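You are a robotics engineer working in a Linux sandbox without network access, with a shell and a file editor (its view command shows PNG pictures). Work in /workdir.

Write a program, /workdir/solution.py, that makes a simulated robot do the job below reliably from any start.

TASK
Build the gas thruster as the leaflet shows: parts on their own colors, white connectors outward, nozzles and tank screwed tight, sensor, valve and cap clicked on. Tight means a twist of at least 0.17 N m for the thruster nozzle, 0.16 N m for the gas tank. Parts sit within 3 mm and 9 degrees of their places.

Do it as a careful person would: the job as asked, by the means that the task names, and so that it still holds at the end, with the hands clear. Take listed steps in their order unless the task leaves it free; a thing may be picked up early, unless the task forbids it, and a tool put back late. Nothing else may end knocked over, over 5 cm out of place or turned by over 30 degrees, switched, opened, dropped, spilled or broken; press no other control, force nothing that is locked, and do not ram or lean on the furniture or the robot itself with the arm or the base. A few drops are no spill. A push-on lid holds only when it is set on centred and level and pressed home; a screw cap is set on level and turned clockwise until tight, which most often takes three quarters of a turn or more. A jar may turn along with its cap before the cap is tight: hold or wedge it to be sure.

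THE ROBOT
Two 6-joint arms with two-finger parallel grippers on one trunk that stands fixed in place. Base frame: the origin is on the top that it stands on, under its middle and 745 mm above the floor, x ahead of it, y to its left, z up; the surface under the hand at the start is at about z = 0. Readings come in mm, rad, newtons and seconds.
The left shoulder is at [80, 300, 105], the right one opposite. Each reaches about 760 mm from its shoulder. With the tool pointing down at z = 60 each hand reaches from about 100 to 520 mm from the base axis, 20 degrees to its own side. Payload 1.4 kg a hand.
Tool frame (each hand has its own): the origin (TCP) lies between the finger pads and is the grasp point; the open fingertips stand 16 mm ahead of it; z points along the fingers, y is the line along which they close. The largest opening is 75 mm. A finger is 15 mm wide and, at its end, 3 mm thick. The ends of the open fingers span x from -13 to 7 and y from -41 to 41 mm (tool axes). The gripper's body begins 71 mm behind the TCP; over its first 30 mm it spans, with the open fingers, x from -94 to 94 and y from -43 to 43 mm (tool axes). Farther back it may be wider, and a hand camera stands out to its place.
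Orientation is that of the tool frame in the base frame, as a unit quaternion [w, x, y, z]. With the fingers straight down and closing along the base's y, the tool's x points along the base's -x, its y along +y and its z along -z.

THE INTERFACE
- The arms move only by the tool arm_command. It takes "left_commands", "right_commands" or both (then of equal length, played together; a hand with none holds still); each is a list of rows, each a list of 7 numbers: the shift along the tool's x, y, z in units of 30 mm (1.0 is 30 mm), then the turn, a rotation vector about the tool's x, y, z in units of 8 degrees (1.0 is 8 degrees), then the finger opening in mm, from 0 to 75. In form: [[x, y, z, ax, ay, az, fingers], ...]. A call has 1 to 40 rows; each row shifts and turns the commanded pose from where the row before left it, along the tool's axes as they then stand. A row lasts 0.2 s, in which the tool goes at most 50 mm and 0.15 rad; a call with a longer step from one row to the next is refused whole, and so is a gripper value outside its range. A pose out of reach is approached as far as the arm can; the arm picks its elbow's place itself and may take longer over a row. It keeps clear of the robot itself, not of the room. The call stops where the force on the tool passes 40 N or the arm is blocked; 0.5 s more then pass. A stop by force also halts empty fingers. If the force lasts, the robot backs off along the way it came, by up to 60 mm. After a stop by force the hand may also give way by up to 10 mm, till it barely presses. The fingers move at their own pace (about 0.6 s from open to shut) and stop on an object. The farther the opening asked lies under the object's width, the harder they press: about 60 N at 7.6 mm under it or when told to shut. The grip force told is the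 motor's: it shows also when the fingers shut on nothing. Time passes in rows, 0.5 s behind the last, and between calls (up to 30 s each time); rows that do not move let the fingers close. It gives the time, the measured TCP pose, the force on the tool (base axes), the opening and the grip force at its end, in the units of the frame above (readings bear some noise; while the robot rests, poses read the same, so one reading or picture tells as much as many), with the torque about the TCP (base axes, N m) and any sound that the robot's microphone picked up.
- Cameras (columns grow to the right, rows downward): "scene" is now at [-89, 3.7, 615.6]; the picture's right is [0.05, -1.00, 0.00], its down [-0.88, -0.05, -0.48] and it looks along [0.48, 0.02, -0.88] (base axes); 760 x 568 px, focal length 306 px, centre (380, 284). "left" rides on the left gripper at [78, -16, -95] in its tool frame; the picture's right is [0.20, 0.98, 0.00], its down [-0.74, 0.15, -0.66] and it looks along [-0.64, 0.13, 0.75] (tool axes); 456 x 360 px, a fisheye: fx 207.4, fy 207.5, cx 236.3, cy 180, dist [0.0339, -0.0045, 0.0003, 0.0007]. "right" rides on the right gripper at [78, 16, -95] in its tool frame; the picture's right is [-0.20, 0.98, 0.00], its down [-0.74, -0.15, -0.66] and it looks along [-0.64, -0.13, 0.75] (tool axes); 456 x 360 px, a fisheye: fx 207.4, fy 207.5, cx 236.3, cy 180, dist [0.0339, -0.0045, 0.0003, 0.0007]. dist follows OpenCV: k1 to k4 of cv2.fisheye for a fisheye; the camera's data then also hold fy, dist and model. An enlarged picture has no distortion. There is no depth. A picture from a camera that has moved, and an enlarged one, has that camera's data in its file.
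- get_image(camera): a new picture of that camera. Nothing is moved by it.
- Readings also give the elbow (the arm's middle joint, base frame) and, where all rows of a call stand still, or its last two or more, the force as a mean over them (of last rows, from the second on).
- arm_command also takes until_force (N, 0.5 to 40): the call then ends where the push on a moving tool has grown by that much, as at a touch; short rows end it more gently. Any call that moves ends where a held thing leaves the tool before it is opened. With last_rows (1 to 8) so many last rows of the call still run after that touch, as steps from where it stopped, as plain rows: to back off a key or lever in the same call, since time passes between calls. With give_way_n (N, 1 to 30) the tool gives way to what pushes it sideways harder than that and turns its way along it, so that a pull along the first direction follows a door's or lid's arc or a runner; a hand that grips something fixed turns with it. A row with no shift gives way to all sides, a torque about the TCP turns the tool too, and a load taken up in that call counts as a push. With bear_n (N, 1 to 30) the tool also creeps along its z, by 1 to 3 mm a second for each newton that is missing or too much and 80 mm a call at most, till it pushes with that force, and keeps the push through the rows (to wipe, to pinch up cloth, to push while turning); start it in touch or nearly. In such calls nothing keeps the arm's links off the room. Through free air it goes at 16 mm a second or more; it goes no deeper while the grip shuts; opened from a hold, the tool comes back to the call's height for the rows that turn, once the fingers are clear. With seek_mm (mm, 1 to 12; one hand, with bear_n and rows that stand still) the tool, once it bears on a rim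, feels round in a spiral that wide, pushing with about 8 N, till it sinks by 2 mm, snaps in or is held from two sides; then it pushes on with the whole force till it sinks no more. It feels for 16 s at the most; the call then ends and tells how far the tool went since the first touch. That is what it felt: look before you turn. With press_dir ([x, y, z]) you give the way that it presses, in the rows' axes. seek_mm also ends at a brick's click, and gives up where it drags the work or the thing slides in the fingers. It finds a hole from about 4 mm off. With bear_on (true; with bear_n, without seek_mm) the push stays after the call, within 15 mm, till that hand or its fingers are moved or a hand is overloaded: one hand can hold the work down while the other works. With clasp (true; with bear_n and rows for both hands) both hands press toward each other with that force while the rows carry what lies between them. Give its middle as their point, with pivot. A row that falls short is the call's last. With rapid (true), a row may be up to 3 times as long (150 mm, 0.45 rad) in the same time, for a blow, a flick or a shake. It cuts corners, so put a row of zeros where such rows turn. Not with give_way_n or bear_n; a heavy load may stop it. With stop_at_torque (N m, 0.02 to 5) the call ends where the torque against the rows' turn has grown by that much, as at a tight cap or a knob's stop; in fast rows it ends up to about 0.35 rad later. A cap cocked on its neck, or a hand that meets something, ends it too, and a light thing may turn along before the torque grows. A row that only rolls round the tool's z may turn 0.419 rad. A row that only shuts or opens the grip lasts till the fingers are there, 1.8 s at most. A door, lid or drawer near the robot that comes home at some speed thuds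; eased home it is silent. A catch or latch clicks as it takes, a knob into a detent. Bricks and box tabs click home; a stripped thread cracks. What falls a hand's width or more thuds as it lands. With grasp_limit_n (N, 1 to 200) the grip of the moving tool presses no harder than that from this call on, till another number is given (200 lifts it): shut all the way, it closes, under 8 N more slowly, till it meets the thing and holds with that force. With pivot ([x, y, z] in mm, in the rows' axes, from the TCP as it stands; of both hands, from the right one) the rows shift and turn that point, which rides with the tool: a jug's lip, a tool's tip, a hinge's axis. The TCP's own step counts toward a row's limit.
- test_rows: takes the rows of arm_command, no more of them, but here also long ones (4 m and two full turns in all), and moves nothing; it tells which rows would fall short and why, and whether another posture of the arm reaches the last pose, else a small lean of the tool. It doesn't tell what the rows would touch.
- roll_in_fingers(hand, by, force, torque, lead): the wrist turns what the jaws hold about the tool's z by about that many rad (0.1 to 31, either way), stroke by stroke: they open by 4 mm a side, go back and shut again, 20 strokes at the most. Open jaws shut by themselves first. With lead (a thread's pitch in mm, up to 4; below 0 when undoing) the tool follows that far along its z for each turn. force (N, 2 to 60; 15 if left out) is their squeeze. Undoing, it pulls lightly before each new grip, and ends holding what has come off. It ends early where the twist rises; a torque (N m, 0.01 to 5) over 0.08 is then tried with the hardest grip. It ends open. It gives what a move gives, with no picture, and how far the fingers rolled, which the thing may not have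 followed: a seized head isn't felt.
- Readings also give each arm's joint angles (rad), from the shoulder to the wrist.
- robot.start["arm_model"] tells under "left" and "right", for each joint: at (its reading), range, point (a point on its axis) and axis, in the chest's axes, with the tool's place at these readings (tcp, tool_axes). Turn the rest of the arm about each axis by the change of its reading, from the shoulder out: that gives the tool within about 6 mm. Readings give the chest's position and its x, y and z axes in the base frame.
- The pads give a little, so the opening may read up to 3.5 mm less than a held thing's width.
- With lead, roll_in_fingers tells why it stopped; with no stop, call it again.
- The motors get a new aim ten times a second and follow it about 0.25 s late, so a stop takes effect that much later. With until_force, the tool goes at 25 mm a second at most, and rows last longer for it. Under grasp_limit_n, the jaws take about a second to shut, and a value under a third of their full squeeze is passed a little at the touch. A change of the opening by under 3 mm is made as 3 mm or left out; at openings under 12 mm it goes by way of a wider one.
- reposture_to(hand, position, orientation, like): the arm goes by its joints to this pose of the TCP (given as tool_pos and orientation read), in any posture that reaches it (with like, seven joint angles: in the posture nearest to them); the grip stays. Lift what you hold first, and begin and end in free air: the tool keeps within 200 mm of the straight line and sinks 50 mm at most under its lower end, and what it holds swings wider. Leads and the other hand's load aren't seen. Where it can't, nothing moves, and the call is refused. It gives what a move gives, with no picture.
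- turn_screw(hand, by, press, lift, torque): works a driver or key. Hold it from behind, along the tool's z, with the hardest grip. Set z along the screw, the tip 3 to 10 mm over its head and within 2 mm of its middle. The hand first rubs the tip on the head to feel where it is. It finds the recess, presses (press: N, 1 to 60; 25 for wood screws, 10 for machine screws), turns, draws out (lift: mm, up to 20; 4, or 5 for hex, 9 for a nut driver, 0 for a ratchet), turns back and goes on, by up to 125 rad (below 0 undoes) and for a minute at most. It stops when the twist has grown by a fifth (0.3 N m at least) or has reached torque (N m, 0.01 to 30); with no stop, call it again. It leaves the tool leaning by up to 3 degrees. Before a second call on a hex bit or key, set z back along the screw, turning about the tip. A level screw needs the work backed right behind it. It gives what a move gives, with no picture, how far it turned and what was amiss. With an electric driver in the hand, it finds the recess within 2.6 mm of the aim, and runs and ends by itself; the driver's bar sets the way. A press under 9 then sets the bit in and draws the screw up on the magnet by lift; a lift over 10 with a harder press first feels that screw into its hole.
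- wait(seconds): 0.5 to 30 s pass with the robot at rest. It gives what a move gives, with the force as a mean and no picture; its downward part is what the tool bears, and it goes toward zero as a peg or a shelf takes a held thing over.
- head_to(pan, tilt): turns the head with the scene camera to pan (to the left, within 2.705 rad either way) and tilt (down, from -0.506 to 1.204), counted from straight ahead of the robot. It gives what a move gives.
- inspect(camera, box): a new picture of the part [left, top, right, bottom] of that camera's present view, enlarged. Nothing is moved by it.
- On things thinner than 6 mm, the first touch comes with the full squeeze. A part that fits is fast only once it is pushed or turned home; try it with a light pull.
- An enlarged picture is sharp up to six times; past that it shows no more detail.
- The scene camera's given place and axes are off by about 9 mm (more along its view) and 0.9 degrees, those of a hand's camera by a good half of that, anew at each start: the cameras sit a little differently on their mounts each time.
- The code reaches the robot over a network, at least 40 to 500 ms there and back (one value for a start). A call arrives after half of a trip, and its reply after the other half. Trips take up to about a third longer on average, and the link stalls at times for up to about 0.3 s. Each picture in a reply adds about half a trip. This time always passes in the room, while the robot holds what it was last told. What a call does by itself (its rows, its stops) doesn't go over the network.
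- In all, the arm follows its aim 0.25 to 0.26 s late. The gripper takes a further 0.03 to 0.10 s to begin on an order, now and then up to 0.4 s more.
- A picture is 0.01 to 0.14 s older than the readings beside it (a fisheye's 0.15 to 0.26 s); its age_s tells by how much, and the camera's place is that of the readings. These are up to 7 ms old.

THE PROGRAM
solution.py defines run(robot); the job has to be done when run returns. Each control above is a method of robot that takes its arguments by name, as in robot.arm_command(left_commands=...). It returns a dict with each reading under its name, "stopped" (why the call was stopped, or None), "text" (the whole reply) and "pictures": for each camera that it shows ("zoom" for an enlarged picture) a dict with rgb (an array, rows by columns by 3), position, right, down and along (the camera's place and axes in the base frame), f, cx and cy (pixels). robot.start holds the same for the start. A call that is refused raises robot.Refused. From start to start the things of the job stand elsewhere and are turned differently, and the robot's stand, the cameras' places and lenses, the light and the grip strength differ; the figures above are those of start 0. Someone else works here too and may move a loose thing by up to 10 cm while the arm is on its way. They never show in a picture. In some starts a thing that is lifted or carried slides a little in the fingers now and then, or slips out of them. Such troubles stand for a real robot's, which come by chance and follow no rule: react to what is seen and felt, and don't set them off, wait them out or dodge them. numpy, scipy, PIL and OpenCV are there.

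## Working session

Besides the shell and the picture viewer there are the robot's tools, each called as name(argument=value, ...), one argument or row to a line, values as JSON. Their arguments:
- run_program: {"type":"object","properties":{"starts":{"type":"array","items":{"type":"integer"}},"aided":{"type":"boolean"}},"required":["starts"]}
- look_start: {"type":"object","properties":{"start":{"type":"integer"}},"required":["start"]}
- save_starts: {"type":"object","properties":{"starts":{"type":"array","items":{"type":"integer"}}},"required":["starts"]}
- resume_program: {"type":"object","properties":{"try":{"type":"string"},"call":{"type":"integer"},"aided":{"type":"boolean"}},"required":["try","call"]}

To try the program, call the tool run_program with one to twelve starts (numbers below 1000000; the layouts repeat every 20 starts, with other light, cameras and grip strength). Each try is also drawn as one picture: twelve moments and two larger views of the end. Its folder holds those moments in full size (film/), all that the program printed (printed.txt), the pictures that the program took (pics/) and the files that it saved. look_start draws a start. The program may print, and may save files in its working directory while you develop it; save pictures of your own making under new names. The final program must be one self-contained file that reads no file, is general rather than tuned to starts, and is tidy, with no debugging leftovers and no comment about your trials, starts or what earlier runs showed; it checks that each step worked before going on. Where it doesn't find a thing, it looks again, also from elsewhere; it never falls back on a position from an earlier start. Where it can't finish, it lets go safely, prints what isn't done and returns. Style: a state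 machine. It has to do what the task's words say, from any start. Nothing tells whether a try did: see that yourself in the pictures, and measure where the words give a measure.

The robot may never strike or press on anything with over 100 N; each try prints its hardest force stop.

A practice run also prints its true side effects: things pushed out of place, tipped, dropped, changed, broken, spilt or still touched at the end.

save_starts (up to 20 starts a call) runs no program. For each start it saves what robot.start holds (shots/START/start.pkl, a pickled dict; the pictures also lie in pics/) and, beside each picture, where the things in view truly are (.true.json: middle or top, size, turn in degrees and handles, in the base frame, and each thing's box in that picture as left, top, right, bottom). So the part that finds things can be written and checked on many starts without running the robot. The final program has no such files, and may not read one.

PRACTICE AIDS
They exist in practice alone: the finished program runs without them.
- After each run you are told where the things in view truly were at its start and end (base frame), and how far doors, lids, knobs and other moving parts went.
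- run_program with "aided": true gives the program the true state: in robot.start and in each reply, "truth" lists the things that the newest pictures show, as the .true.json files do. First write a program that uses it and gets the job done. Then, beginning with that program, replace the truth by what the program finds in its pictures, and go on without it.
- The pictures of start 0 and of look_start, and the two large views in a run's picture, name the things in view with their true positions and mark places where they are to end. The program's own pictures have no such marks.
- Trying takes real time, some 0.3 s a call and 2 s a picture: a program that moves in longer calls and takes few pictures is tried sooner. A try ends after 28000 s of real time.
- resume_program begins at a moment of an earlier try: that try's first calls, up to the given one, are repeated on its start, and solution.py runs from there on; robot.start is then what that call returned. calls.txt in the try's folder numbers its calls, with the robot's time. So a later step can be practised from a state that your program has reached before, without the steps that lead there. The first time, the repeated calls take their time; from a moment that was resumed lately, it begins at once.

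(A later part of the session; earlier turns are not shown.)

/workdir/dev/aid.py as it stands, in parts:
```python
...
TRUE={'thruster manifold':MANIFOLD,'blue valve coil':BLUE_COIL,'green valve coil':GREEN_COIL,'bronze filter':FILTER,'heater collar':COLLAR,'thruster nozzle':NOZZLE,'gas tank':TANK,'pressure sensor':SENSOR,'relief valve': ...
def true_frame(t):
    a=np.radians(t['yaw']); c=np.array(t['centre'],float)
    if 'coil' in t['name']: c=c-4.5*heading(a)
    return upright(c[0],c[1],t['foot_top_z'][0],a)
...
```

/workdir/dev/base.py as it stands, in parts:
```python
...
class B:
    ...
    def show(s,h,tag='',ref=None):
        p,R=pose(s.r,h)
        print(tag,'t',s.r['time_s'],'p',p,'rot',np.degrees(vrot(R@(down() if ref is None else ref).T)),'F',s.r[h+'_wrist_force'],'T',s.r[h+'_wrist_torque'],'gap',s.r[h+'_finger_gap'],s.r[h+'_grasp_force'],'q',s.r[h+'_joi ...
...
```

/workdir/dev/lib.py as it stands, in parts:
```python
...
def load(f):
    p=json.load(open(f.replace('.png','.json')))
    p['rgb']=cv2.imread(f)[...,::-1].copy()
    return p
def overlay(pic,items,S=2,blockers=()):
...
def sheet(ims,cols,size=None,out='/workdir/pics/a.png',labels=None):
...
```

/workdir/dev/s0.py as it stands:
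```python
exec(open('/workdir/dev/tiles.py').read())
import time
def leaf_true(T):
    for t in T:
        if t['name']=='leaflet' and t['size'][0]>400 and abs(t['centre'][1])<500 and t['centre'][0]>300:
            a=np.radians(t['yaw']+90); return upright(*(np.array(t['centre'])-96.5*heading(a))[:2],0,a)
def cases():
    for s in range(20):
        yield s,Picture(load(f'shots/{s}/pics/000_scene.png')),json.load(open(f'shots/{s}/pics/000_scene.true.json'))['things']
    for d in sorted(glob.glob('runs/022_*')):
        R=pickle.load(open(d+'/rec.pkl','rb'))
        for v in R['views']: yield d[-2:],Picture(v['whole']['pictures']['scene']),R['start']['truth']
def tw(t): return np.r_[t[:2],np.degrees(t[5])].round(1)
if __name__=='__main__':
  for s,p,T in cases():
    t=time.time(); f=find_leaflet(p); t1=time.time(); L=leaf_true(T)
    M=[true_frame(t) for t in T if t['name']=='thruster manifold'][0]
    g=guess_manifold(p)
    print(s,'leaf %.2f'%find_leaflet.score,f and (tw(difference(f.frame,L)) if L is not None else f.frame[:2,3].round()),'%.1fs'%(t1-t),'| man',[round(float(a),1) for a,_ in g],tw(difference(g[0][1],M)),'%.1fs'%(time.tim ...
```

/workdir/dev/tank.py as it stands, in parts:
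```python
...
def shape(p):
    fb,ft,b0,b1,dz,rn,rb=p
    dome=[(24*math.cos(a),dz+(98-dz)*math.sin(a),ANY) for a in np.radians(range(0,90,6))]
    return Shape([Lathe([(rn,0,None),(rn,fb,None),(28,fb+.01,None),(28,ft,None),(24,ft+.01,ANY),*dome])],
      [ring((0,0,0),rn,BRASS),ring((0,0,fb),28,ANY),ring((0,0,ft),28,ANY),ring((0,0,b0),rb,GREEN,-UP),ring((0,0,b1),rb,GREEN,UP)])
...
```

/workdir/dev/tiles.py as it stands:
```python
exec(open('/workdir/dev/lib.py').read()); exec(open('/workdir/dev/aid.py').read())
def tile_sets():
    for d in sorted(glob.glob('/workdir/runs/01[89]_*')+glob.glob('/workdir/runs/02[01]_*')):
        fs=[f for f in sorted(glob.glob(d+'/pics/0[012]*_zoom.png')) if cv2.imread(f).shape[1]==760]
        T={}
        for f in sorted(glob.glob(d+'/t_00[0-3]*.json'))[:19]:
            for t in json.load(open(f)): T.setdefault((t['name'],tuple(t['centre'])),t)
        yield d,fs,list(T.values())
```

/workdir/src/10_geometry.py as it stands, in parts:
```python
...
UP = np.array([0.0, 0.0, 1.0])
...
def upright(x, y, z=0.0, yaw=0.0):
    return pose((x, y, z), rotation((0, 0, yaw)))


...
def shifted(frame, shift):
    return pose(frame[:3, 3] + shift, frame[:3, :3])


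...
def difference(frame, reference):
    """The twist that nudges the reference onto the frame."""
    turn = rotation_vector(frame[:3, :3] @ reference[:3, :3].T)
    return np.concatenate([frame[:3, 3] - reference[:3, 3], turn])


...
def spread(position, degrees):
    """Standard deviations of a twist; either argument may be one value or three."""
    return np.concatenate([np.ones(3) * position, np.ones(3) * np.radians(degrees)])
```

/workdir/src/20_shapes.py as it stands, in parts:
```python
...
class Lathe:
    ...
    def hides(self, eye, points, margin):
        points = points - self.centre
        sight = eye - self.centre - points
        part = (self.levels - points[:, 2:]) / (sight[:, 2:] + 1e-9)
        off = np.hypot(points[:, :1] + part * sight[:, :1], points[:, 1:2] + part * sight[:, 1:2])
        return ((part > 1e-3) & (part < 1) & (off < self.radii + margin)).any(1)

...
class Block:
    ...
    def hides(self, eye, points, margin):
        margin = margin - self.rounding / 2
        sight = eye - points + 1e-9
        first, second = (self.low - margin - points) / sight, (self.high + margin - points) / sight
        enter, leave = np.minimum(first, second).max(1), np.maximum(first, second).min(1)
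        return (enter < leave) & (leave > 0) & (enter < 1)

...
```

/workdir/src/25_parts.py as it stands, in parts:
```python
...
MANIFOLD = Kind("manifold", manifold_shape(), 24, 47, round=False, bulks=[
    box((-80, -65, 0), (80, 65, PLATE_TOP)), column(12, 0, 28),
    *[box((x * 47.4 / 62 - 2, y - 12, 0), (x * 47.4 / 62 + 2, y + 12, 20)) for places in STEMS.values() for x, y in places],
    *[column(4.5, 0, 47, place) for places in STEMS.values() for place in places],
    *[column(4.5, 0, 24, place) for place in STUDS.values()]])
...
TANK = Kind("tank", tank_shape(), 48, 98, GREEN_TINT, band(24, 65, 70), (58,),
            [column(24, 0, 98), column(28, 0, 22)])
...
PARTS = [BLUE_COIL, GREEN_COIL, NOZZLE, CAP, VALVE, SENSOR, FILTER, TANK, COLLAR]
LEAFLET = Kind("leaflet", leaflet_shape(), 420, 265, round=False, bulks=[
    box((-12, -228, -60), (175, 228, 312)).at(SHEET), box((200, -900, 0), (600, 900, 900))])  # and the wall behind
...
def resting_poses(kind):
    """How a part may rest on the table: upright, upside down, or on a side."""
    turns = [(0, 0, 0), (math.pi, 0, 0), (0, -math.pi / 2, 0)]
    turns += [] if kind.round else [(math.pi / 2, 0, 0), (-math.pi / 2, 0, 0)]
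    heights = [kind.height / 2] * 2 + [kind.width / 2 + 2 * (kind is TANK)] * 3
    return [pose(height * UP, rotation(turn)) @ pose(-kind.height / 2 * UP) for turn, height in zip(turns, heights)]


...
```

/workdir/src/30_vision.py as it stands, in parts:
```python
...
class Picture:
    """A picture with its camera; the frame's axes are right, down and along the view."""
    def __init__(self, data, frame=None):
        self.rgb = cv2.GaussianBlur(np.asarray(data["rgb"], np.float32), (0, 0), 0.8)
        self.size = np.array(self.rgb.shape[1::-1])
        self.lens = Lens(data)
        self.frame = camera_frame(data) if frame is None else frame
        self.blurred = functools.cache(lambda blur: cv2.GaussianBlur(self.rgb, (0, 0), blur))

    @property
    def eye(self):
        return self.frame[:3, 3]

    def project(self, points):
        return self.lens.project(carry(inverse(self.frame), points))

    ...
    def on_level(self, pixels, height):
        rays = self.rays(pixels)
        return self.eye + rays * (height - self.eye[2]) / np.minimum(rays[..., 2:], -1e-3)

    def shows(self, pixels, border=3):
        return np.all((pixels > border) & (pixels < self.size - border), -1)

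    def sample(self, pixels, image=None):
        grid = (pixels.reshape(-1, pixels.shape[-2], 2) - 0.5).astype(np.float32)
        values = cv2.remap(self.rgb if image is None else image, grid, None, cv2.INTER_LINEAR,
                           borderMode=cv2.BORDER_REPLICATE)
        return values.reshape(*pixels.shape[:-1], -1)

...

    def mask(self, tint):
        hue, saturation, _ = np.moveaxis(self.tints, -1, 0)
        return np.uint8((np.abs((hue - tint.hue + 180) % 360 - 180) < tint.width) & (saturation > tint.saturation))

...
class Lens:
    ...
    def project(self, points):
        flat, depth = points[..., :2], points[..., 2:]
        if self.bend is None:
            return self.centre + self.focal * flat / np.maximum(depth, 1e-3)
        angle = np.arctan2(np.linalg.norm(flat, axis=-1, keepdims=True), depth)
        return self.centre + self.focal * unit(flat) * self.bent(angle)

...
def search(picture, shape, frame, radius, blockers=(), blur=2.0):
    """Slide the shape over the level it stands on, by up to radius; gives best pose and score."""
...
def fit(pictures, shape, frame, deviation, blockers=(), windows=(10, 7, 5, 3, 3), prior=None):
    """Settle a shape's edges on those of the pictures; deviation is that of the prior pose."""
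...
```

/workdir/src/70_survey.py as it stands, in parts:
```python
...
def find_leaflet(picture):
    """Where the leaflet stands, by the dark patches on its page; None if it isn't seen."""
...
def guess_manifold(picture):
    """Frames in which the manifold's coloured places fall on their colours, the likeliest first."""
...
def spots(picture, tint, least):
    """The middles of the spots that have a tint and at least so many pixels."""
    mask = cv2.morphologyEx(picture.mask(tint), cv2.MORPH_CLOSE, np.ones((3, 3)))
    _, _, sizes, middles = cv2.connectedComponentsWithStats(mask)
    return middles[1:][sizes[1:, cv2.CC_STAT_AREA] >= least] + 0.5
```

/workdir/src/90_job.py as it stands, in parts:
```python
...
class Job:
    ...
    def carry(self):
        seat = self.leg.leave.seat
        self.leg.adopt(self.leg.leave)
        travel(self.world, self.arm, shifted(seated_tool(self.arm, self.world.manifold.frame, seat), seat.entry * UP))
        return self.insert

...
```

View /workdir/pics/a.png

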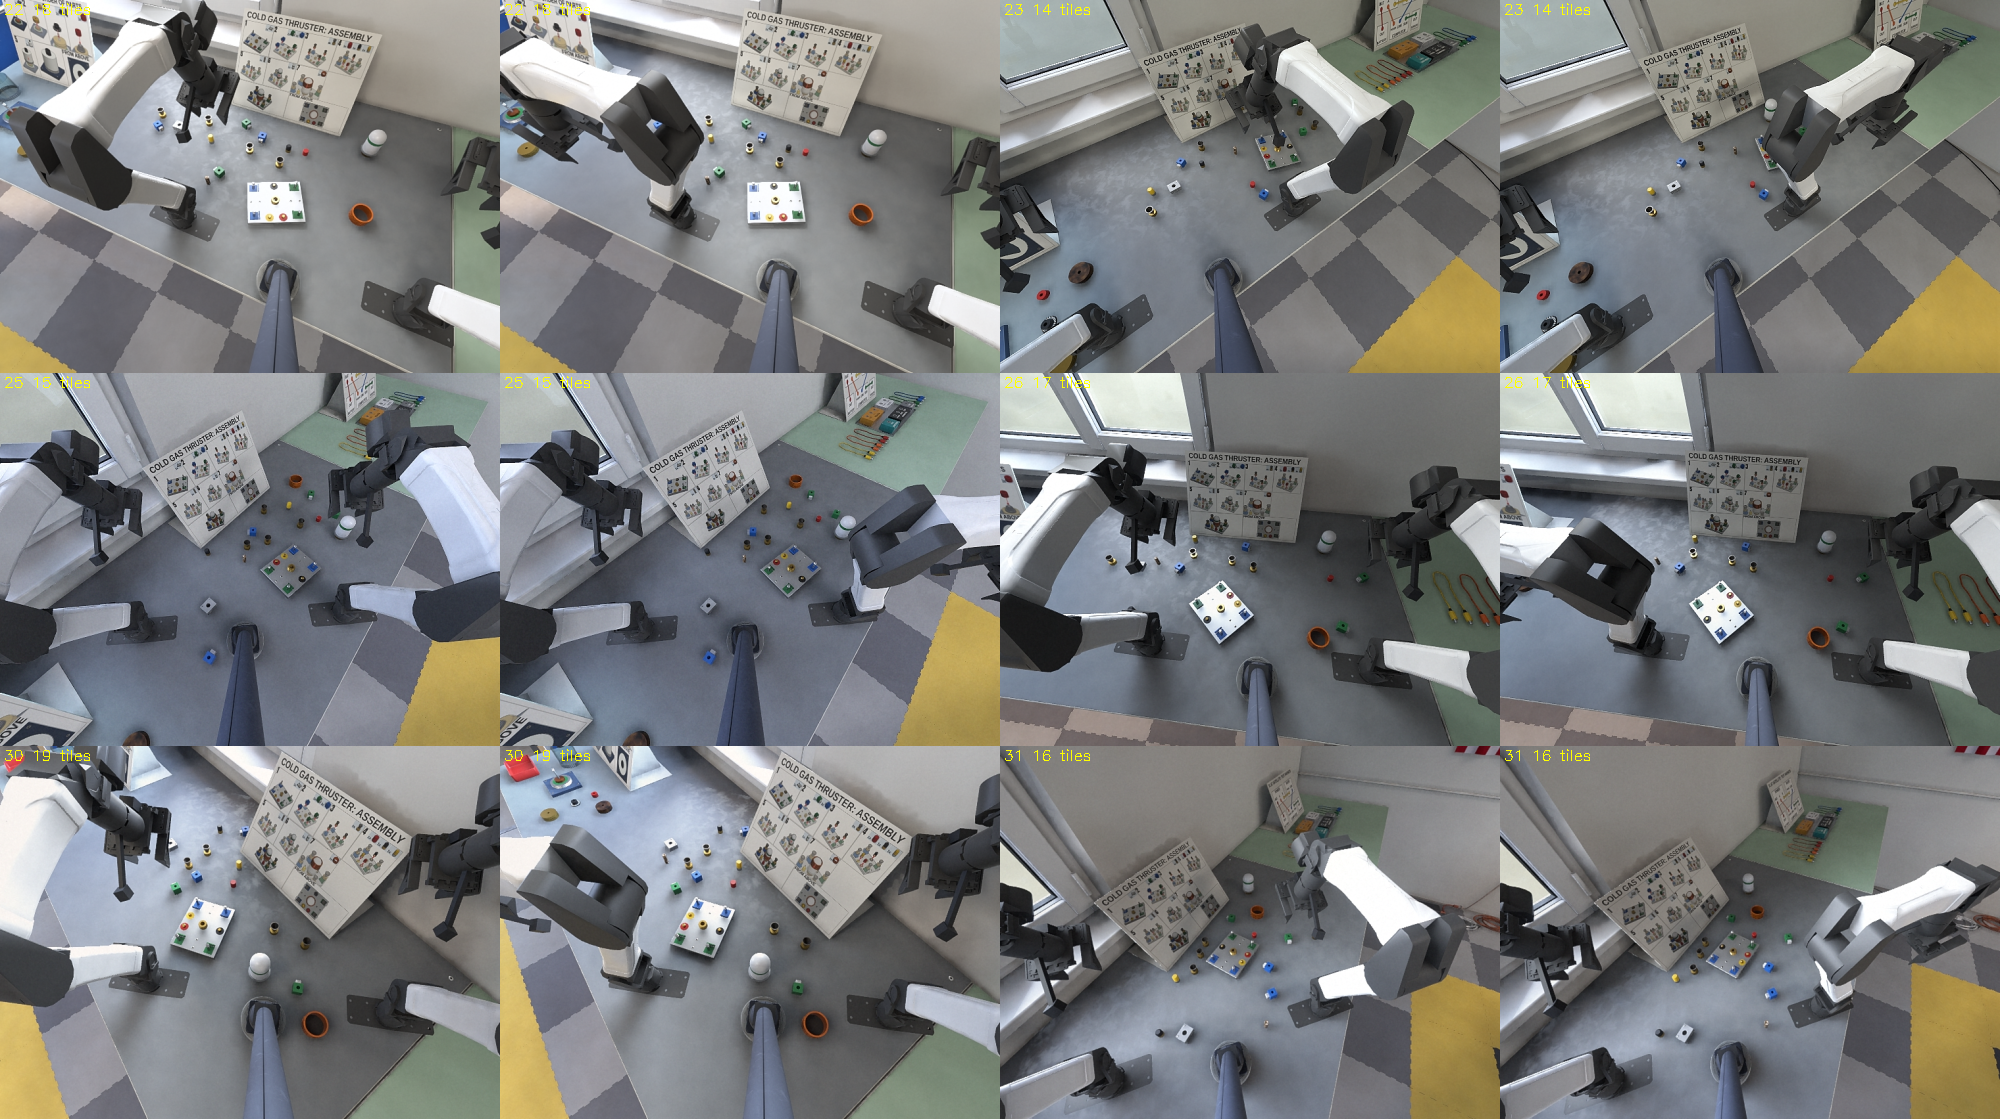

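```bash
cd /workdir && cat > dev/v1.py <<'EOF'
exec(open('/workdir/dev/lib.py').read())
# plain-view pixel of the grey block, read off the sheet
U={'22':(178,125),'23':(174,187),'25':(208,232),'30':(170,99),'31':(185,288)}
ims=[];lab=[]
for d in sorted(glob.glob('runs/022_*')):
    k=d[-2:]
    if k not in U: continue
    R=pickle.load(open(d+'/rec.pkl','rb')); v=R['views'][1 if k=='30' else 0]
    W=Picture(v['whole']['pictures']['scene']); P=W.on_level(np.array(U[k])*760/500,8); print(k,P)
    best=None
    for t in v['tiles']:
        p=Picture(t['pictures']['zoom']); u=p.project(P); m=min(*u,*(p.size-u))
        if best is None or m>best[0]: best=m,p,u,t
    m,p,u,t=best; im=cv2.getRectSubPix(np.uint8(t['pictures']['zoom']['rgb']),(200,200),tuple(map(float,u))); ims.append(cv2.resize(im,None,fx=2,fy=2,interpolation=cv2.INTER_CUBIC)); lab.append(k)
    print('   nearest',sorted((round(np.linalg.norm(P[:2]-x['centre'][:2])),x['name']) for x in R['start']['truth'])[:3], 'mm/px',np.linalg.norm(P-p.eye)/p.lens.focal)
sheet(ims,5,400,labels=lab)
EOF
python3 dev/v1.py
```

```text
22 [364.4  500.89   8.  ]
   nearest [(71, 'blue valve coil'), (86, 'thruster nozzle'), (105, 'thruster nozzle')] mm/px 0.636854464521843
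23 [331.14  -9.47   8.  ]
   nearest [(89, 'pressure sensor'), (106, 'thruster nozzle'), (118, 'blue valve coil')] mm/px 0.604476036123142
25 [123.76 109.39   8.  ]
   nearest [(152, 'blue valve coil'), (186, 'relief valve'), (190, 'bronze filter')] mm/px 0.5413591825407448
30 [527.99 376.63   8.  ]
   nearest [(73, 'bronze filter'), (114, 'thruster nozzle'), (128, 'thruster nozzle')] mm/px 0.6312415909166036
31 [110.54  98.92   8.  ]
   nearest [(79, 'relief valve'), (181, 'pressure sensor'), (201, 'thruster nozzle')] mm/px 0.5279409953290612
```

View /workdir/pics/a.png

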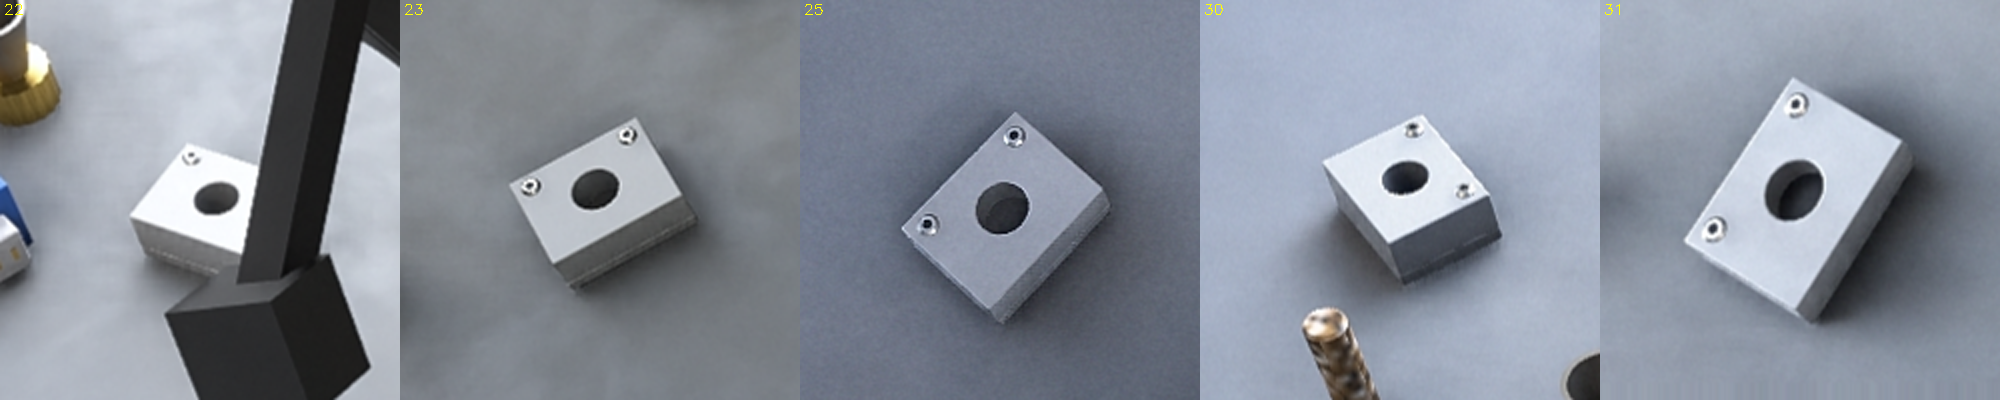

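```bash
cd /workdir && sed -i '/find_leaflet.score = score/d' src/70_survey.py && cat >> src/70_survey.py <<'EOF'


def patch_in_view(picture, kind, frame, blockers=()):
    """The points of a part's tinted surface that a picture should show."""
    points = carry(frame, kind.patch)
    hidden = [shape.hides(place, picture.eye, points, -1.0) for shape, place in [(kind.shape, frame), *blockers]]
    return points[~np.any(hidden, 0)]


def merit(picture, kind, found, blockers=()):
    """How well a part's edges and its tint agree with the picture, from 0 to 1."""
    pixels = picture.project(patch_in_view(picture, kind, found.frame, blockers))
    if found.count < 20 or len(pixels) == 0:
        return 0.0
    return found.support * math.sqrt(picture.sample(pixels, np.float32(picture.mask(kind.tint))).mean())


def identify(picture, pixel, kind, tumbled, blockers=()):
    """How a part of this kind best explains a tinted spot; gives the merit and the fit."""
    starts = []
    for index, rest in enumerate(resting_poses(kind) if tumbled else [np.eye(4)]):
        turns = not kind.round or abs(rest[2, 2]) < 0.7
        for yaw in np.arange(16 if turns else 1) * math.tau / 16:
            frame = upright(*picture.on_level(pixel, 10)[:2], 0, yaw) @ rest
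            middle = patch_in_view(picture, kind, frame).mean(0)
            frame = shifted(frame, picture.on_level(pixel, middle[2]) - middle)
            starts.append((*search(picture, kind.shape, frame, 3 + kind.width / 4, blockers), turns, index))
    results = []
    for frame, _, turns, index in sorted(starts, key=lambda start: -start[1])[:8 if tumbled else 4]:
        found = fit([picture], kind.shape, frame, spread((4, 4, 0.1), (0.1, 0.1, 10 if turns else 0.01)), blockers,
                    (6, 4, 3, 3))
        results.append((merit(picture, kind, found, blockers) - 0.04 * (index > 0), found))
    return max(results, key=lambda result: result[0])
EOF
python3 - <<'EOF'
import re
p='/workdir/src/30_vision.py'; s=open(p).read()
s=s.replace("""        self.blurred = functools.cache(lambda blur: cv2.GaussianBlur(self.rgb, (0, 0), blur))
""","""        self.blurred = functools.cache(lambda blur: cv2.GaussianBlur(self.rgb, (0, 0), blur))
        self.mask = functools.cache(self.tinted)
""")
s=s.replace("""    def mask(self, tint):
        hue""","""    def tinted(self, tint):
        hue""")
open(p,'w').write(s)
EOF
cat > dev/s1.py <<'EOF'
exec(open('/workdir/dev/s0.py').read().split("if __name__")[0])
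rows=[]
for d in sorted(glob.glob('runs/022_*'))[int(sys.argv[1])::2]:
    R=pickle.load(open(d+'/rec.pkl','rb')); T=R['start']['truth']; t0=time.time()
    T=T+[t for v in R['views'] for t in v['whole']['truth']]
    for vi,v in enumerate(R['views']):
        W=Picture(v['whole']['pictures']['scene']); L=find_leaflet(W); M=guess_manifold(W)[0][1]
        for ti,t in enumerate(v['tiles']):
            p=Picture(t['pictures']['zoom'])
            for kind in PARTS:
                for u in spots(p,kind.tint,25):
                    P=p.on_level(u,10)
                    if not p.shows(u,25) or np.linalg.norm(P-M[:3,3])>620: continue
                    if L and LEAFLET.shape.hides(L.frame,p.eye,P[None],0)[0]: continue
                    if MANIFOLD.shape.hides(M,p.eye,P[None]-8*UP,6)[0]: continue
                    m,f=identify(p,u,kind,False)
                    near=min((x for x in T if x['name'] in TRUE),key=lambda x:np.linalg.norm((true_frame(x)-f.frame)[:2,3]))
                    dist=np.linalg.norm((true_frame(near)-f.frame)[:2,3])
                    rows.append(dict(s=d[-2:],v=vi,t=ti,u=u,kind=kind.name,m=m,sup=f.support,n=f.count,frame=f.frame,near=TRUE[near['name']].name,dist=dist,true=true_frame(near)))
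    print(d,time.time()-t0,len(rows),flush=True)
pickle.dump(rows,open('dev/s1_%s.pkl'%sys.argv[1],'wb'))
EOF
export OMP_NUM_THREADS=1 OPENBLAS_NUM_THREADS=1; (python3 dev/s1.py 0 & python3 dev/s1.py 1; wait)
```

```text
runs/022_start23 7.04051399230957 170
runs/022_start22 10.289462089538574 263
runs/022_start26 8.114254713058472 331
runs/022_start31 10.125606298446655 539
runs/022_start25 18.741727352142334 546
runs/022_start33 8.57984185218811 684
runs/022_start36 9.22736930847168 871
runs/022_start30 20.652490377426147 805
runs/022_start39 13.691901922225952 1151
runs/022_start32 9.227623701095581 967
runs/022_start35 15.390042304992676 1240
runs/022_start38 7.04414176940918 1443
```

```bash
cd /workdir && cat > dev/s2.py <<'EOF'
exec(open('/workdir/dev/s0.py').read().split("if __name__")[0])
rows=sum((pickle.load(open(f'dev/s1_{i}.pkl','rb')) for i in (0,1)),[])
for kind in PARTS:
    best={}
    for r in rows:
        if r['kind']==kind.name and r['near']==kind.name and r['dist']<25:
            key=(r['s'],tuple(r['true'][:2,3].round())); best[key]=max(best.get(key,0),r['m'])
    good=np.sort(list(best.values()))
    bad=sorted([r for r in rows if r['kind']==kind.name and not(r['near']==kind.name and r['dist']<25)],key=lambda r:-r['m'])
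    print(kind.name,len(good),'good low',good[:6],'med',np.median(good).round(2))
    print('     bad',[(round(r['m'],2),r['s'],r['near'][:5] if r['dist']<30 else tuple(r['frame'][:2,3].round().astype(int).tolist())) for r in bad[:9]])
# yaw errors of coils
e=[(round(float(np.degrees(difference(r['frame'],r['true'])[5]))),round(r['m'],2),r['s']) for r in rows if 'coil' in r['kind'] and r['near']==r['kind'] and r['dist']<25 and r['m']>.4]
print(len(e),[x for x in e if abs(x[0])>8])
for d in sorted(glob.glob('runs/022_*')):
    R=pickle.load(open(d+'/rec.pkl','rb')); T={(t['name'],tuple(t['centre'])):t for t in R['start']['truth']+[t for v in R['views'] for t in v['whole']['truth']]}
    miss=[k for k,t in T.items() if t['name'] in TRUE and TRUE[t['name']] is not MANIFOLD and not any(r['s']==d[-2:] and r['kind']==TRUE[t['name']].name and r['m']>.45 and np.linalg.norm((r['frame']-true_frame(t))[:2,3])<25 for r in rows)]
    print(d[-2:],len(T),miss)
EOF
python3 dev/s2.py
```

```text
blue coil 21 good low [0.57 0.63 0.63 0.71 0.8  0.82] med 0.93
     bad [(0.95, '32', 'blue '), (0.92, '32', 'blue '), (0.91, '23', 'blue '), (0.91, '32', 'blue '), (0.91, '23', 'blue '), (0.86, '32', 'blue '), (0.13, '39', (85, -721)), (0.13, '39', (14, -674)), (0.13, '35', (-18, -730))]
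green coil 23 good low [0.56 0.64 0.69 0.7  0.73 0.76] med 0.84
     bad [(0.93, '32', 'green'), (0.92, '32', 'green'), (0.9, '32', 'green'), (0.9, '32', 'green'), (0.12, '22', (544, -164)), (0.11, '22', (542, -160)), (0.11, '22', (542, -160)), (0.11, '38', (766, -356)), (0.11, '22', (544, -164))]
nozzle 48 good low [0.05 0.08 0.11 0.19 0.46 0.55] med 0.71
     bad [(0.75, '23', 'nozzl'), (0.66, '32', 'nozzl'), (0.65, '32', 'nozzl'), (0.64, '23', 'nozzl'), (0.64, '23', 'nozzl'), (0.61, '32', 'nozzl'), (0.6, '32', 'nozzl'), (0.59, '32', 'nozzl'), (0.59, '32', 'nozzl')]
cap 11 good low [0.72 0.73 0.76 0.78 0.83 0.84] med 0.84
     bad [(0.88, '38', 'cap'), (0.88, '38', 'cap'), (0.87, '38', 'cap'), (0.87, '38', 'cap'), (0.04, '26', 'colla'), (0.04, '32', 'colla'), (0.03, '32', 'colla'), (0.03, '26', 'colla'), (0.0, '30', 'colla')]
valve 10 good low [0.47 0.62 0.65 0.65 0.66 0.67] med 0.67
     bad [(0.64, '32', 'valve'), (0.63, '32', 'valve'), (0.63, '32', 'valve'), (0.61, '32', 'valve'), (0.53, '25', 'nozzl'), (0.52, '26', 'senso'), (0.5, '26', 'senso'), (0.5, '26', 'senso'), (0.49, '26', 'senso')]
sensor 10 good low [0.41 0.62 0.64 0.66 0.75 0.76] med 0.76
     bad [(0.79, '32', (364, 382)), (0.77, '32', (364, 382)), (0.77, '23', 'senso'), (0.75, '23', 'senso'), (0.4, '35', 'nozzl'), (0.39, '35', 'nozzl'), (0.39, '31', 'nozzl'), (0.39, '31', 'nozzl'), (0.38, '35', 'nozzl')]
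filter 11 good low [0.56 0.69 0.71 0.72 0.74 0.74] med 0.74
     bad [(0.72, '32', (289, 362)), (0.53, '38', 'nozzl'), (0.52, '38', 'nozzl'), (0.51, '36', 'nozzl'), (0.51, '39', 'nozzl'), (0.5, '36', 'nozzl'), (0.49, '33', 'nozzl'), (0.49, '35', 'nozzl'), (0.48, '39', 'nozzl')]
tank 10 good low [0.33 0.34 0.44 0.48 0.54 0.61] med 0.57
     bad [(0.6, '38', 'tank'), (0.6, '38', 'tank'), (0.6, '33', 'tank'), (0.12, '36', (573, -275)), (0.12, '36', (573, -275)), (0.11, '22', 'green'), (0.11, '22', 'green'), (0.11, '23', 'nozzl'), (0.11, '23', 'nozzl')]
collar 10 good low [0.51 0.67 0.74 0.78 0.81 0.86] med 0.84
     bad [(0.72, '25', 'colla'), (0.71, '25', 'colla'), (0.69, '25', 'colla'), (0.69, '25', 'colla'), (0.04, '22', 'green'), (0.03, '35', (268, -174)), (0.02, '30', 'filte'), (0.02, '30', 'filte'), (0.02, '32', 'filte')]
112 [(178, 0.42, '22'), (-91, 0.62, '39'), (-91, 0.63, '39')]
22 17 []
23 17 [('blue valve coil', (434.0, -67.0, 12.0)), ('thruster nozzle', (306.0, 94.0, 17.0)), ('gas tank', (438.0, -489.0, 49.0)), ('pressure sensor', (377.0, 67.0, 17.0))]
25 16 [('heater collar', (649.0, -272.0, 14.0))]
26 18 [('relief valve', (143.0, 393.0, 14.0))]
30 16 []
31 16 [('thruster nozzle', (309.0, -422.0, 17.0)), ('gas tank', (658.0, -260.0, 49.0))]
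32 17 [('blue valve coil', (568.0, 372.0, 12.0)), ('blue valve coil', (312.0, 236.0, 12.0)), ('green valve coil', (335.0, -343.0, 12.0)), ('bronze filter', (296.0, 392.0, 18.0)), ('thruster nozzle', (322.0, 322.0, 17.0)), ('thruster nozzle', (400.0, 323.0, 17.0)), ('pressure sensor', (371.0, 412.0, 17.0)), ('relief valve', (204.0, 233.0, 14.0))]
33 16 [('gas tank', (614.0, -548.0, 49.0))]
35 16 []
36 17 []
38 16 [('gas tank', (730.0, -325.0, 49.0)), ('fill port cap', (650.0, -397.0, 10.0))]
39 16 [('gas tank', (412.0, -111.0, 49.0)), ('pressure sensor', (290.0, 3.0, 17.0))]
```

```bash
cd /workdir && cat > dev/s3.py <<'EOF'
exec(open('/workdir/dev/s0.py').read().split("if __name__")[0])
rows=sum((pickle.load(open(f'dev/s1_{i}.pkl','rb')) for i in (0,1)),[])
K={k.name:k for k in PARTS}
ims=[];lab=[]
for d in sorted(glob.glob('runs/022_*')):
    R=pickle.load(open(d+'/rec.pkl','rb')); T={(t['name'],tuple(t['centre'])):t for t in R['start']['truth']+[t for v in R['views'] for t in v['whole']['truth']]}
    if d[-2:]=='32': continue
    for k,t in T.items():
        if t['name'] not in TRUE or TRUE[t['name']] is MANIFOLD: continue
        kind=TRUE[t['name']]
        rs=[r for r in rows if r['s']==d[-2:] and r['kind']==kind.name and np.linalg.norm((r['frame']-true_frame(t))[:2,3])<38]
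        r=max(rs,key=lambda r:r['m'],default=None)
        if r is None: print('no seed',d[-2:],k); continue
        if r['m']>.58: continue
        p=Picture(R['views'][r['v']]['tiles'][r['t']]['pictures']['zoom']); u=p.project(carry(r['frame'],(0,0,kind.height/2)))
        im=overlay(p,[(kind.shape,r['frame'])],2); h=200 if kind is TANK else 110
        m=cv2.resize(p.mask(kind.tint),None,fx=2,fy=2,interpolation=0); im2=im.copy(); im2[m>0]=(255,0,0)
        ims.append(np.hstack([cv2.getRectSubPix(i,(2*h,2*h),tuple(map(float,2*u))) for i in (im,im2)])); lab.append('%s %s m%.2f s%.2f'%(r['s'],kind.name,r['m'],r['sup']))
sheet(ims,4,480,labels=lab)
EOF
python3 dev/s3.py
```

```text
no seed 26 ('relief valve', (143.0, 393.0, 14.0))
```

View /workdir/pics/a.png

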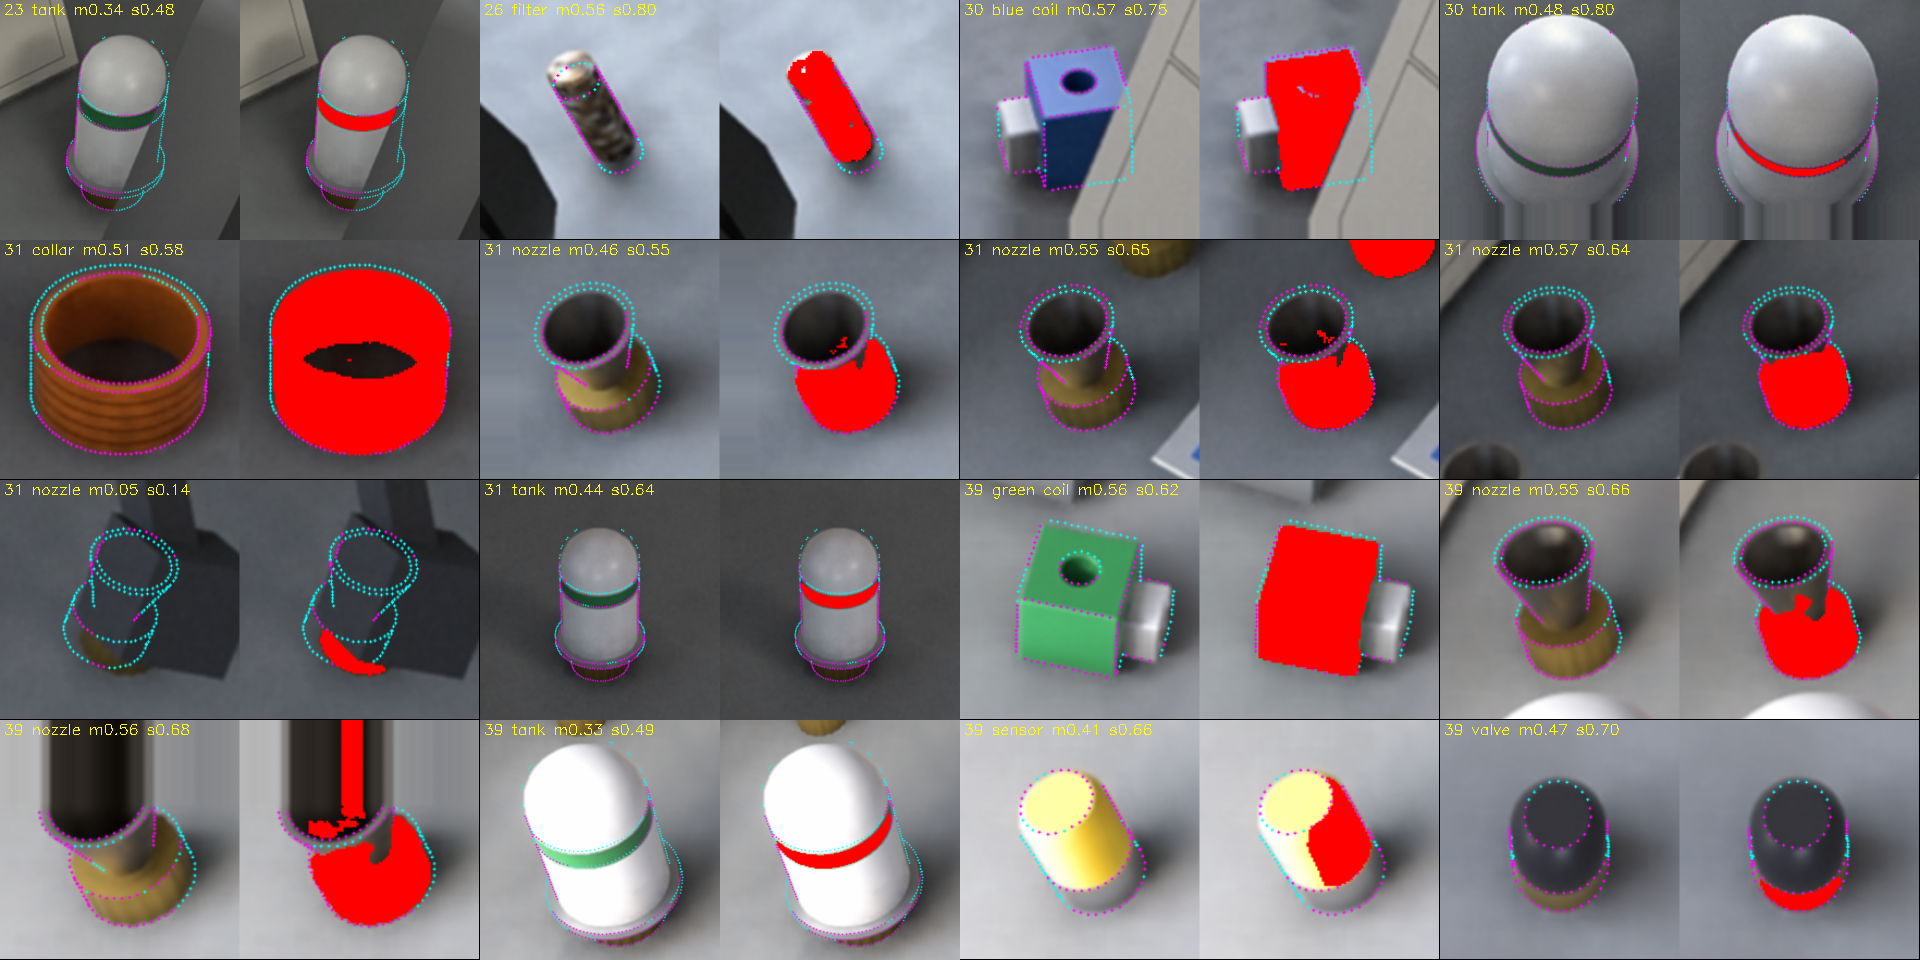

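```bash
cd /workdir && grep -l -E "left the|has left" runs/0{1,2}*/log.txt runs/0*/printed.txt 2>/dev/null; for f in $(grep -l -E "left the" runs/0{1,2}*/log.txt); do echo "## $f"; grep -n -B7 -A1 -m2 -E "left the" $f | cut -c1-190; done | head -90; python3 - <<'EOF'
import json
print([len([t for t in json.load(open(f'/workdir/shots/{s}/pics/000_scene.true.json'))['things'] if t['name'] not in('leaflet','yellow plug')]) for s in range(20)])
EOF
```

```text
runs/014_start14/log.txt
runs/018_start12/log.txt
runs/021_start3/log.txt
runs/014_start14/printed.txt
runs/018_start12/printed.txt
runs/021_start3/printed.txt
## runs/014_start14/log.txt
32-[57 125s]    * arm_command {'bear_n': 5, 'press_dir': [0.0139, 0.0229, 0.9996], 'seek_mm': 4} None {'the right tool went since the first touch': [0.1, 0.4, 0.1]}
33-[57 125s] pressed foot [ 1.48 -1.08 -0.06] lean [-1.02  1.32] yaw 0.5 F [1.1, 0.5, 8.1] T [-0.08, 0.08, -0.03] gap 23.5
34-[58 127s] opened foot [ 1.    0.93 -4.11] lean [-1.23  0.36] yaw 0.6 F [2.3, 0.7, 5.3] T [-0.11, 0.12, 0.0] gap 32.4
35-[61 130s] seen 0.8772368463002357 [-0.64  0.68  0.21  0.72  1.35  0.15] [([266.0, -128.0, 26.0], 138.0, 0, [14.0, 38.0])]
36-[61 130s] ==  nozzle 0 105 180 150.0
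37-[63 135s] check right nozzle s0.79 n144 moved [-0.05 -0.16  0.  ] local [ 0.25 -0.26 -0.7   0.07 -0.1   0.03]
38-[73 149s] load nozzle s0.63 n71 gap 21.9 at [-0.66  0.76 21.94] change [-0.32  0.73  0.36  0.13  0.19 -0.  ]
39:[74 154s]    * arm_command {} stopped in row 16 (right hand): the held thing left the tool; the commanded pose is now the measured one {}
## runs/018_start12/log.txt
592-[1010 1453s]    ease moved [-0.22 -0.34 -0.01 -0.09  0.1  -0.92] lead [  0.61  -1.66 -17.21] F [0.  0.3 8.2] Tz 0.18
593-[1011 1454s]    ease moved [-0.06 -0.18  0.01 -0.01 -0.01 -0.49] lead [  0.38  -1.91 -17.24] F [-0.9  0.3  8.2] Tz 0.26
594-[1012 1456s]    ease moved [-0.02  0.03 -0.01 -0.    0.02 -0.23] lead [  0.28  -2.18 -17.22] F [-1.2  1.   8.7] Tz 0.25
595-[1013 1458s]    ease moved [-0.01 -0.02  0.    0.   -0.   -0.1 ] lead [  0.26  -2.14 -17.23] F [-1.  -0.2  8.7] Tz 0.25
596-[1014 1459s]    ease moved [-0.1  -0.11 -0.   -0.    0.   -0.14] lead [  0.34  -2.07 -17.23] F [-0.8  1.6  8.9] Tz 0.25
597-[1015 1461s]    ease moved [ 0.11  0.09 -0.    0.    0.   -0.24] lead [  0.1   -2.29 -17.23] F [-0.8  0.1  9. ] Tz 0.25
598-[1016 1462s] tighten False
599:[1017 1464s]    * arm_command {'stop_at_torque': 0.15} stopped in row 7 (left hand): the held thing left the tool; the commanded pose is now the measured one {}
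600:[1017 1464s] TROUBLE the nozzle has left the fingers
601-[1017 1464s] == RECOVER
## runs/021_start3/log.txt
171-[310 546s] == CHOOSE
172-[310 546s] plan_leg 0.3s blue coil r tilt9 lev14 spin0 at[ 251. -119.] c0.7 -> r tilt9 lev14 spin0 at[ 324. -464.] c3.0 SEAT
173-[310 546s] == FETCH
174-[313 551s] check r blue coil s0.95 n112 moved [ 0.    0.15 -0.14] local [ 0.12  0.24 -0.23 -0.07  0.14 -0.18]
175-[317 556s] close_on gap 23.4 grip vs plan [ 0.16  0.   -0.21]
176-[320 560s] check_load blue coil s0.82 n69 gap 23.4 change [0.07 0.8  0.46 0.21 0.59 0.91]
177-[320 560s] == CARRY
178:[321 563s]    * arm_command {} stopped in row 7 (right hand): the held thing left the tool; the commanded pose is now the measured one {}
179:[321 563s] TROUBLE the blue coil has left the fingers
180-[321 563s] == RECOVER
[15, 16, 15, 15, 15, 15, 14, 15, 15, 15, 15, 15, 15, 15, 15, 15, 14, 15, 15, 14]
```

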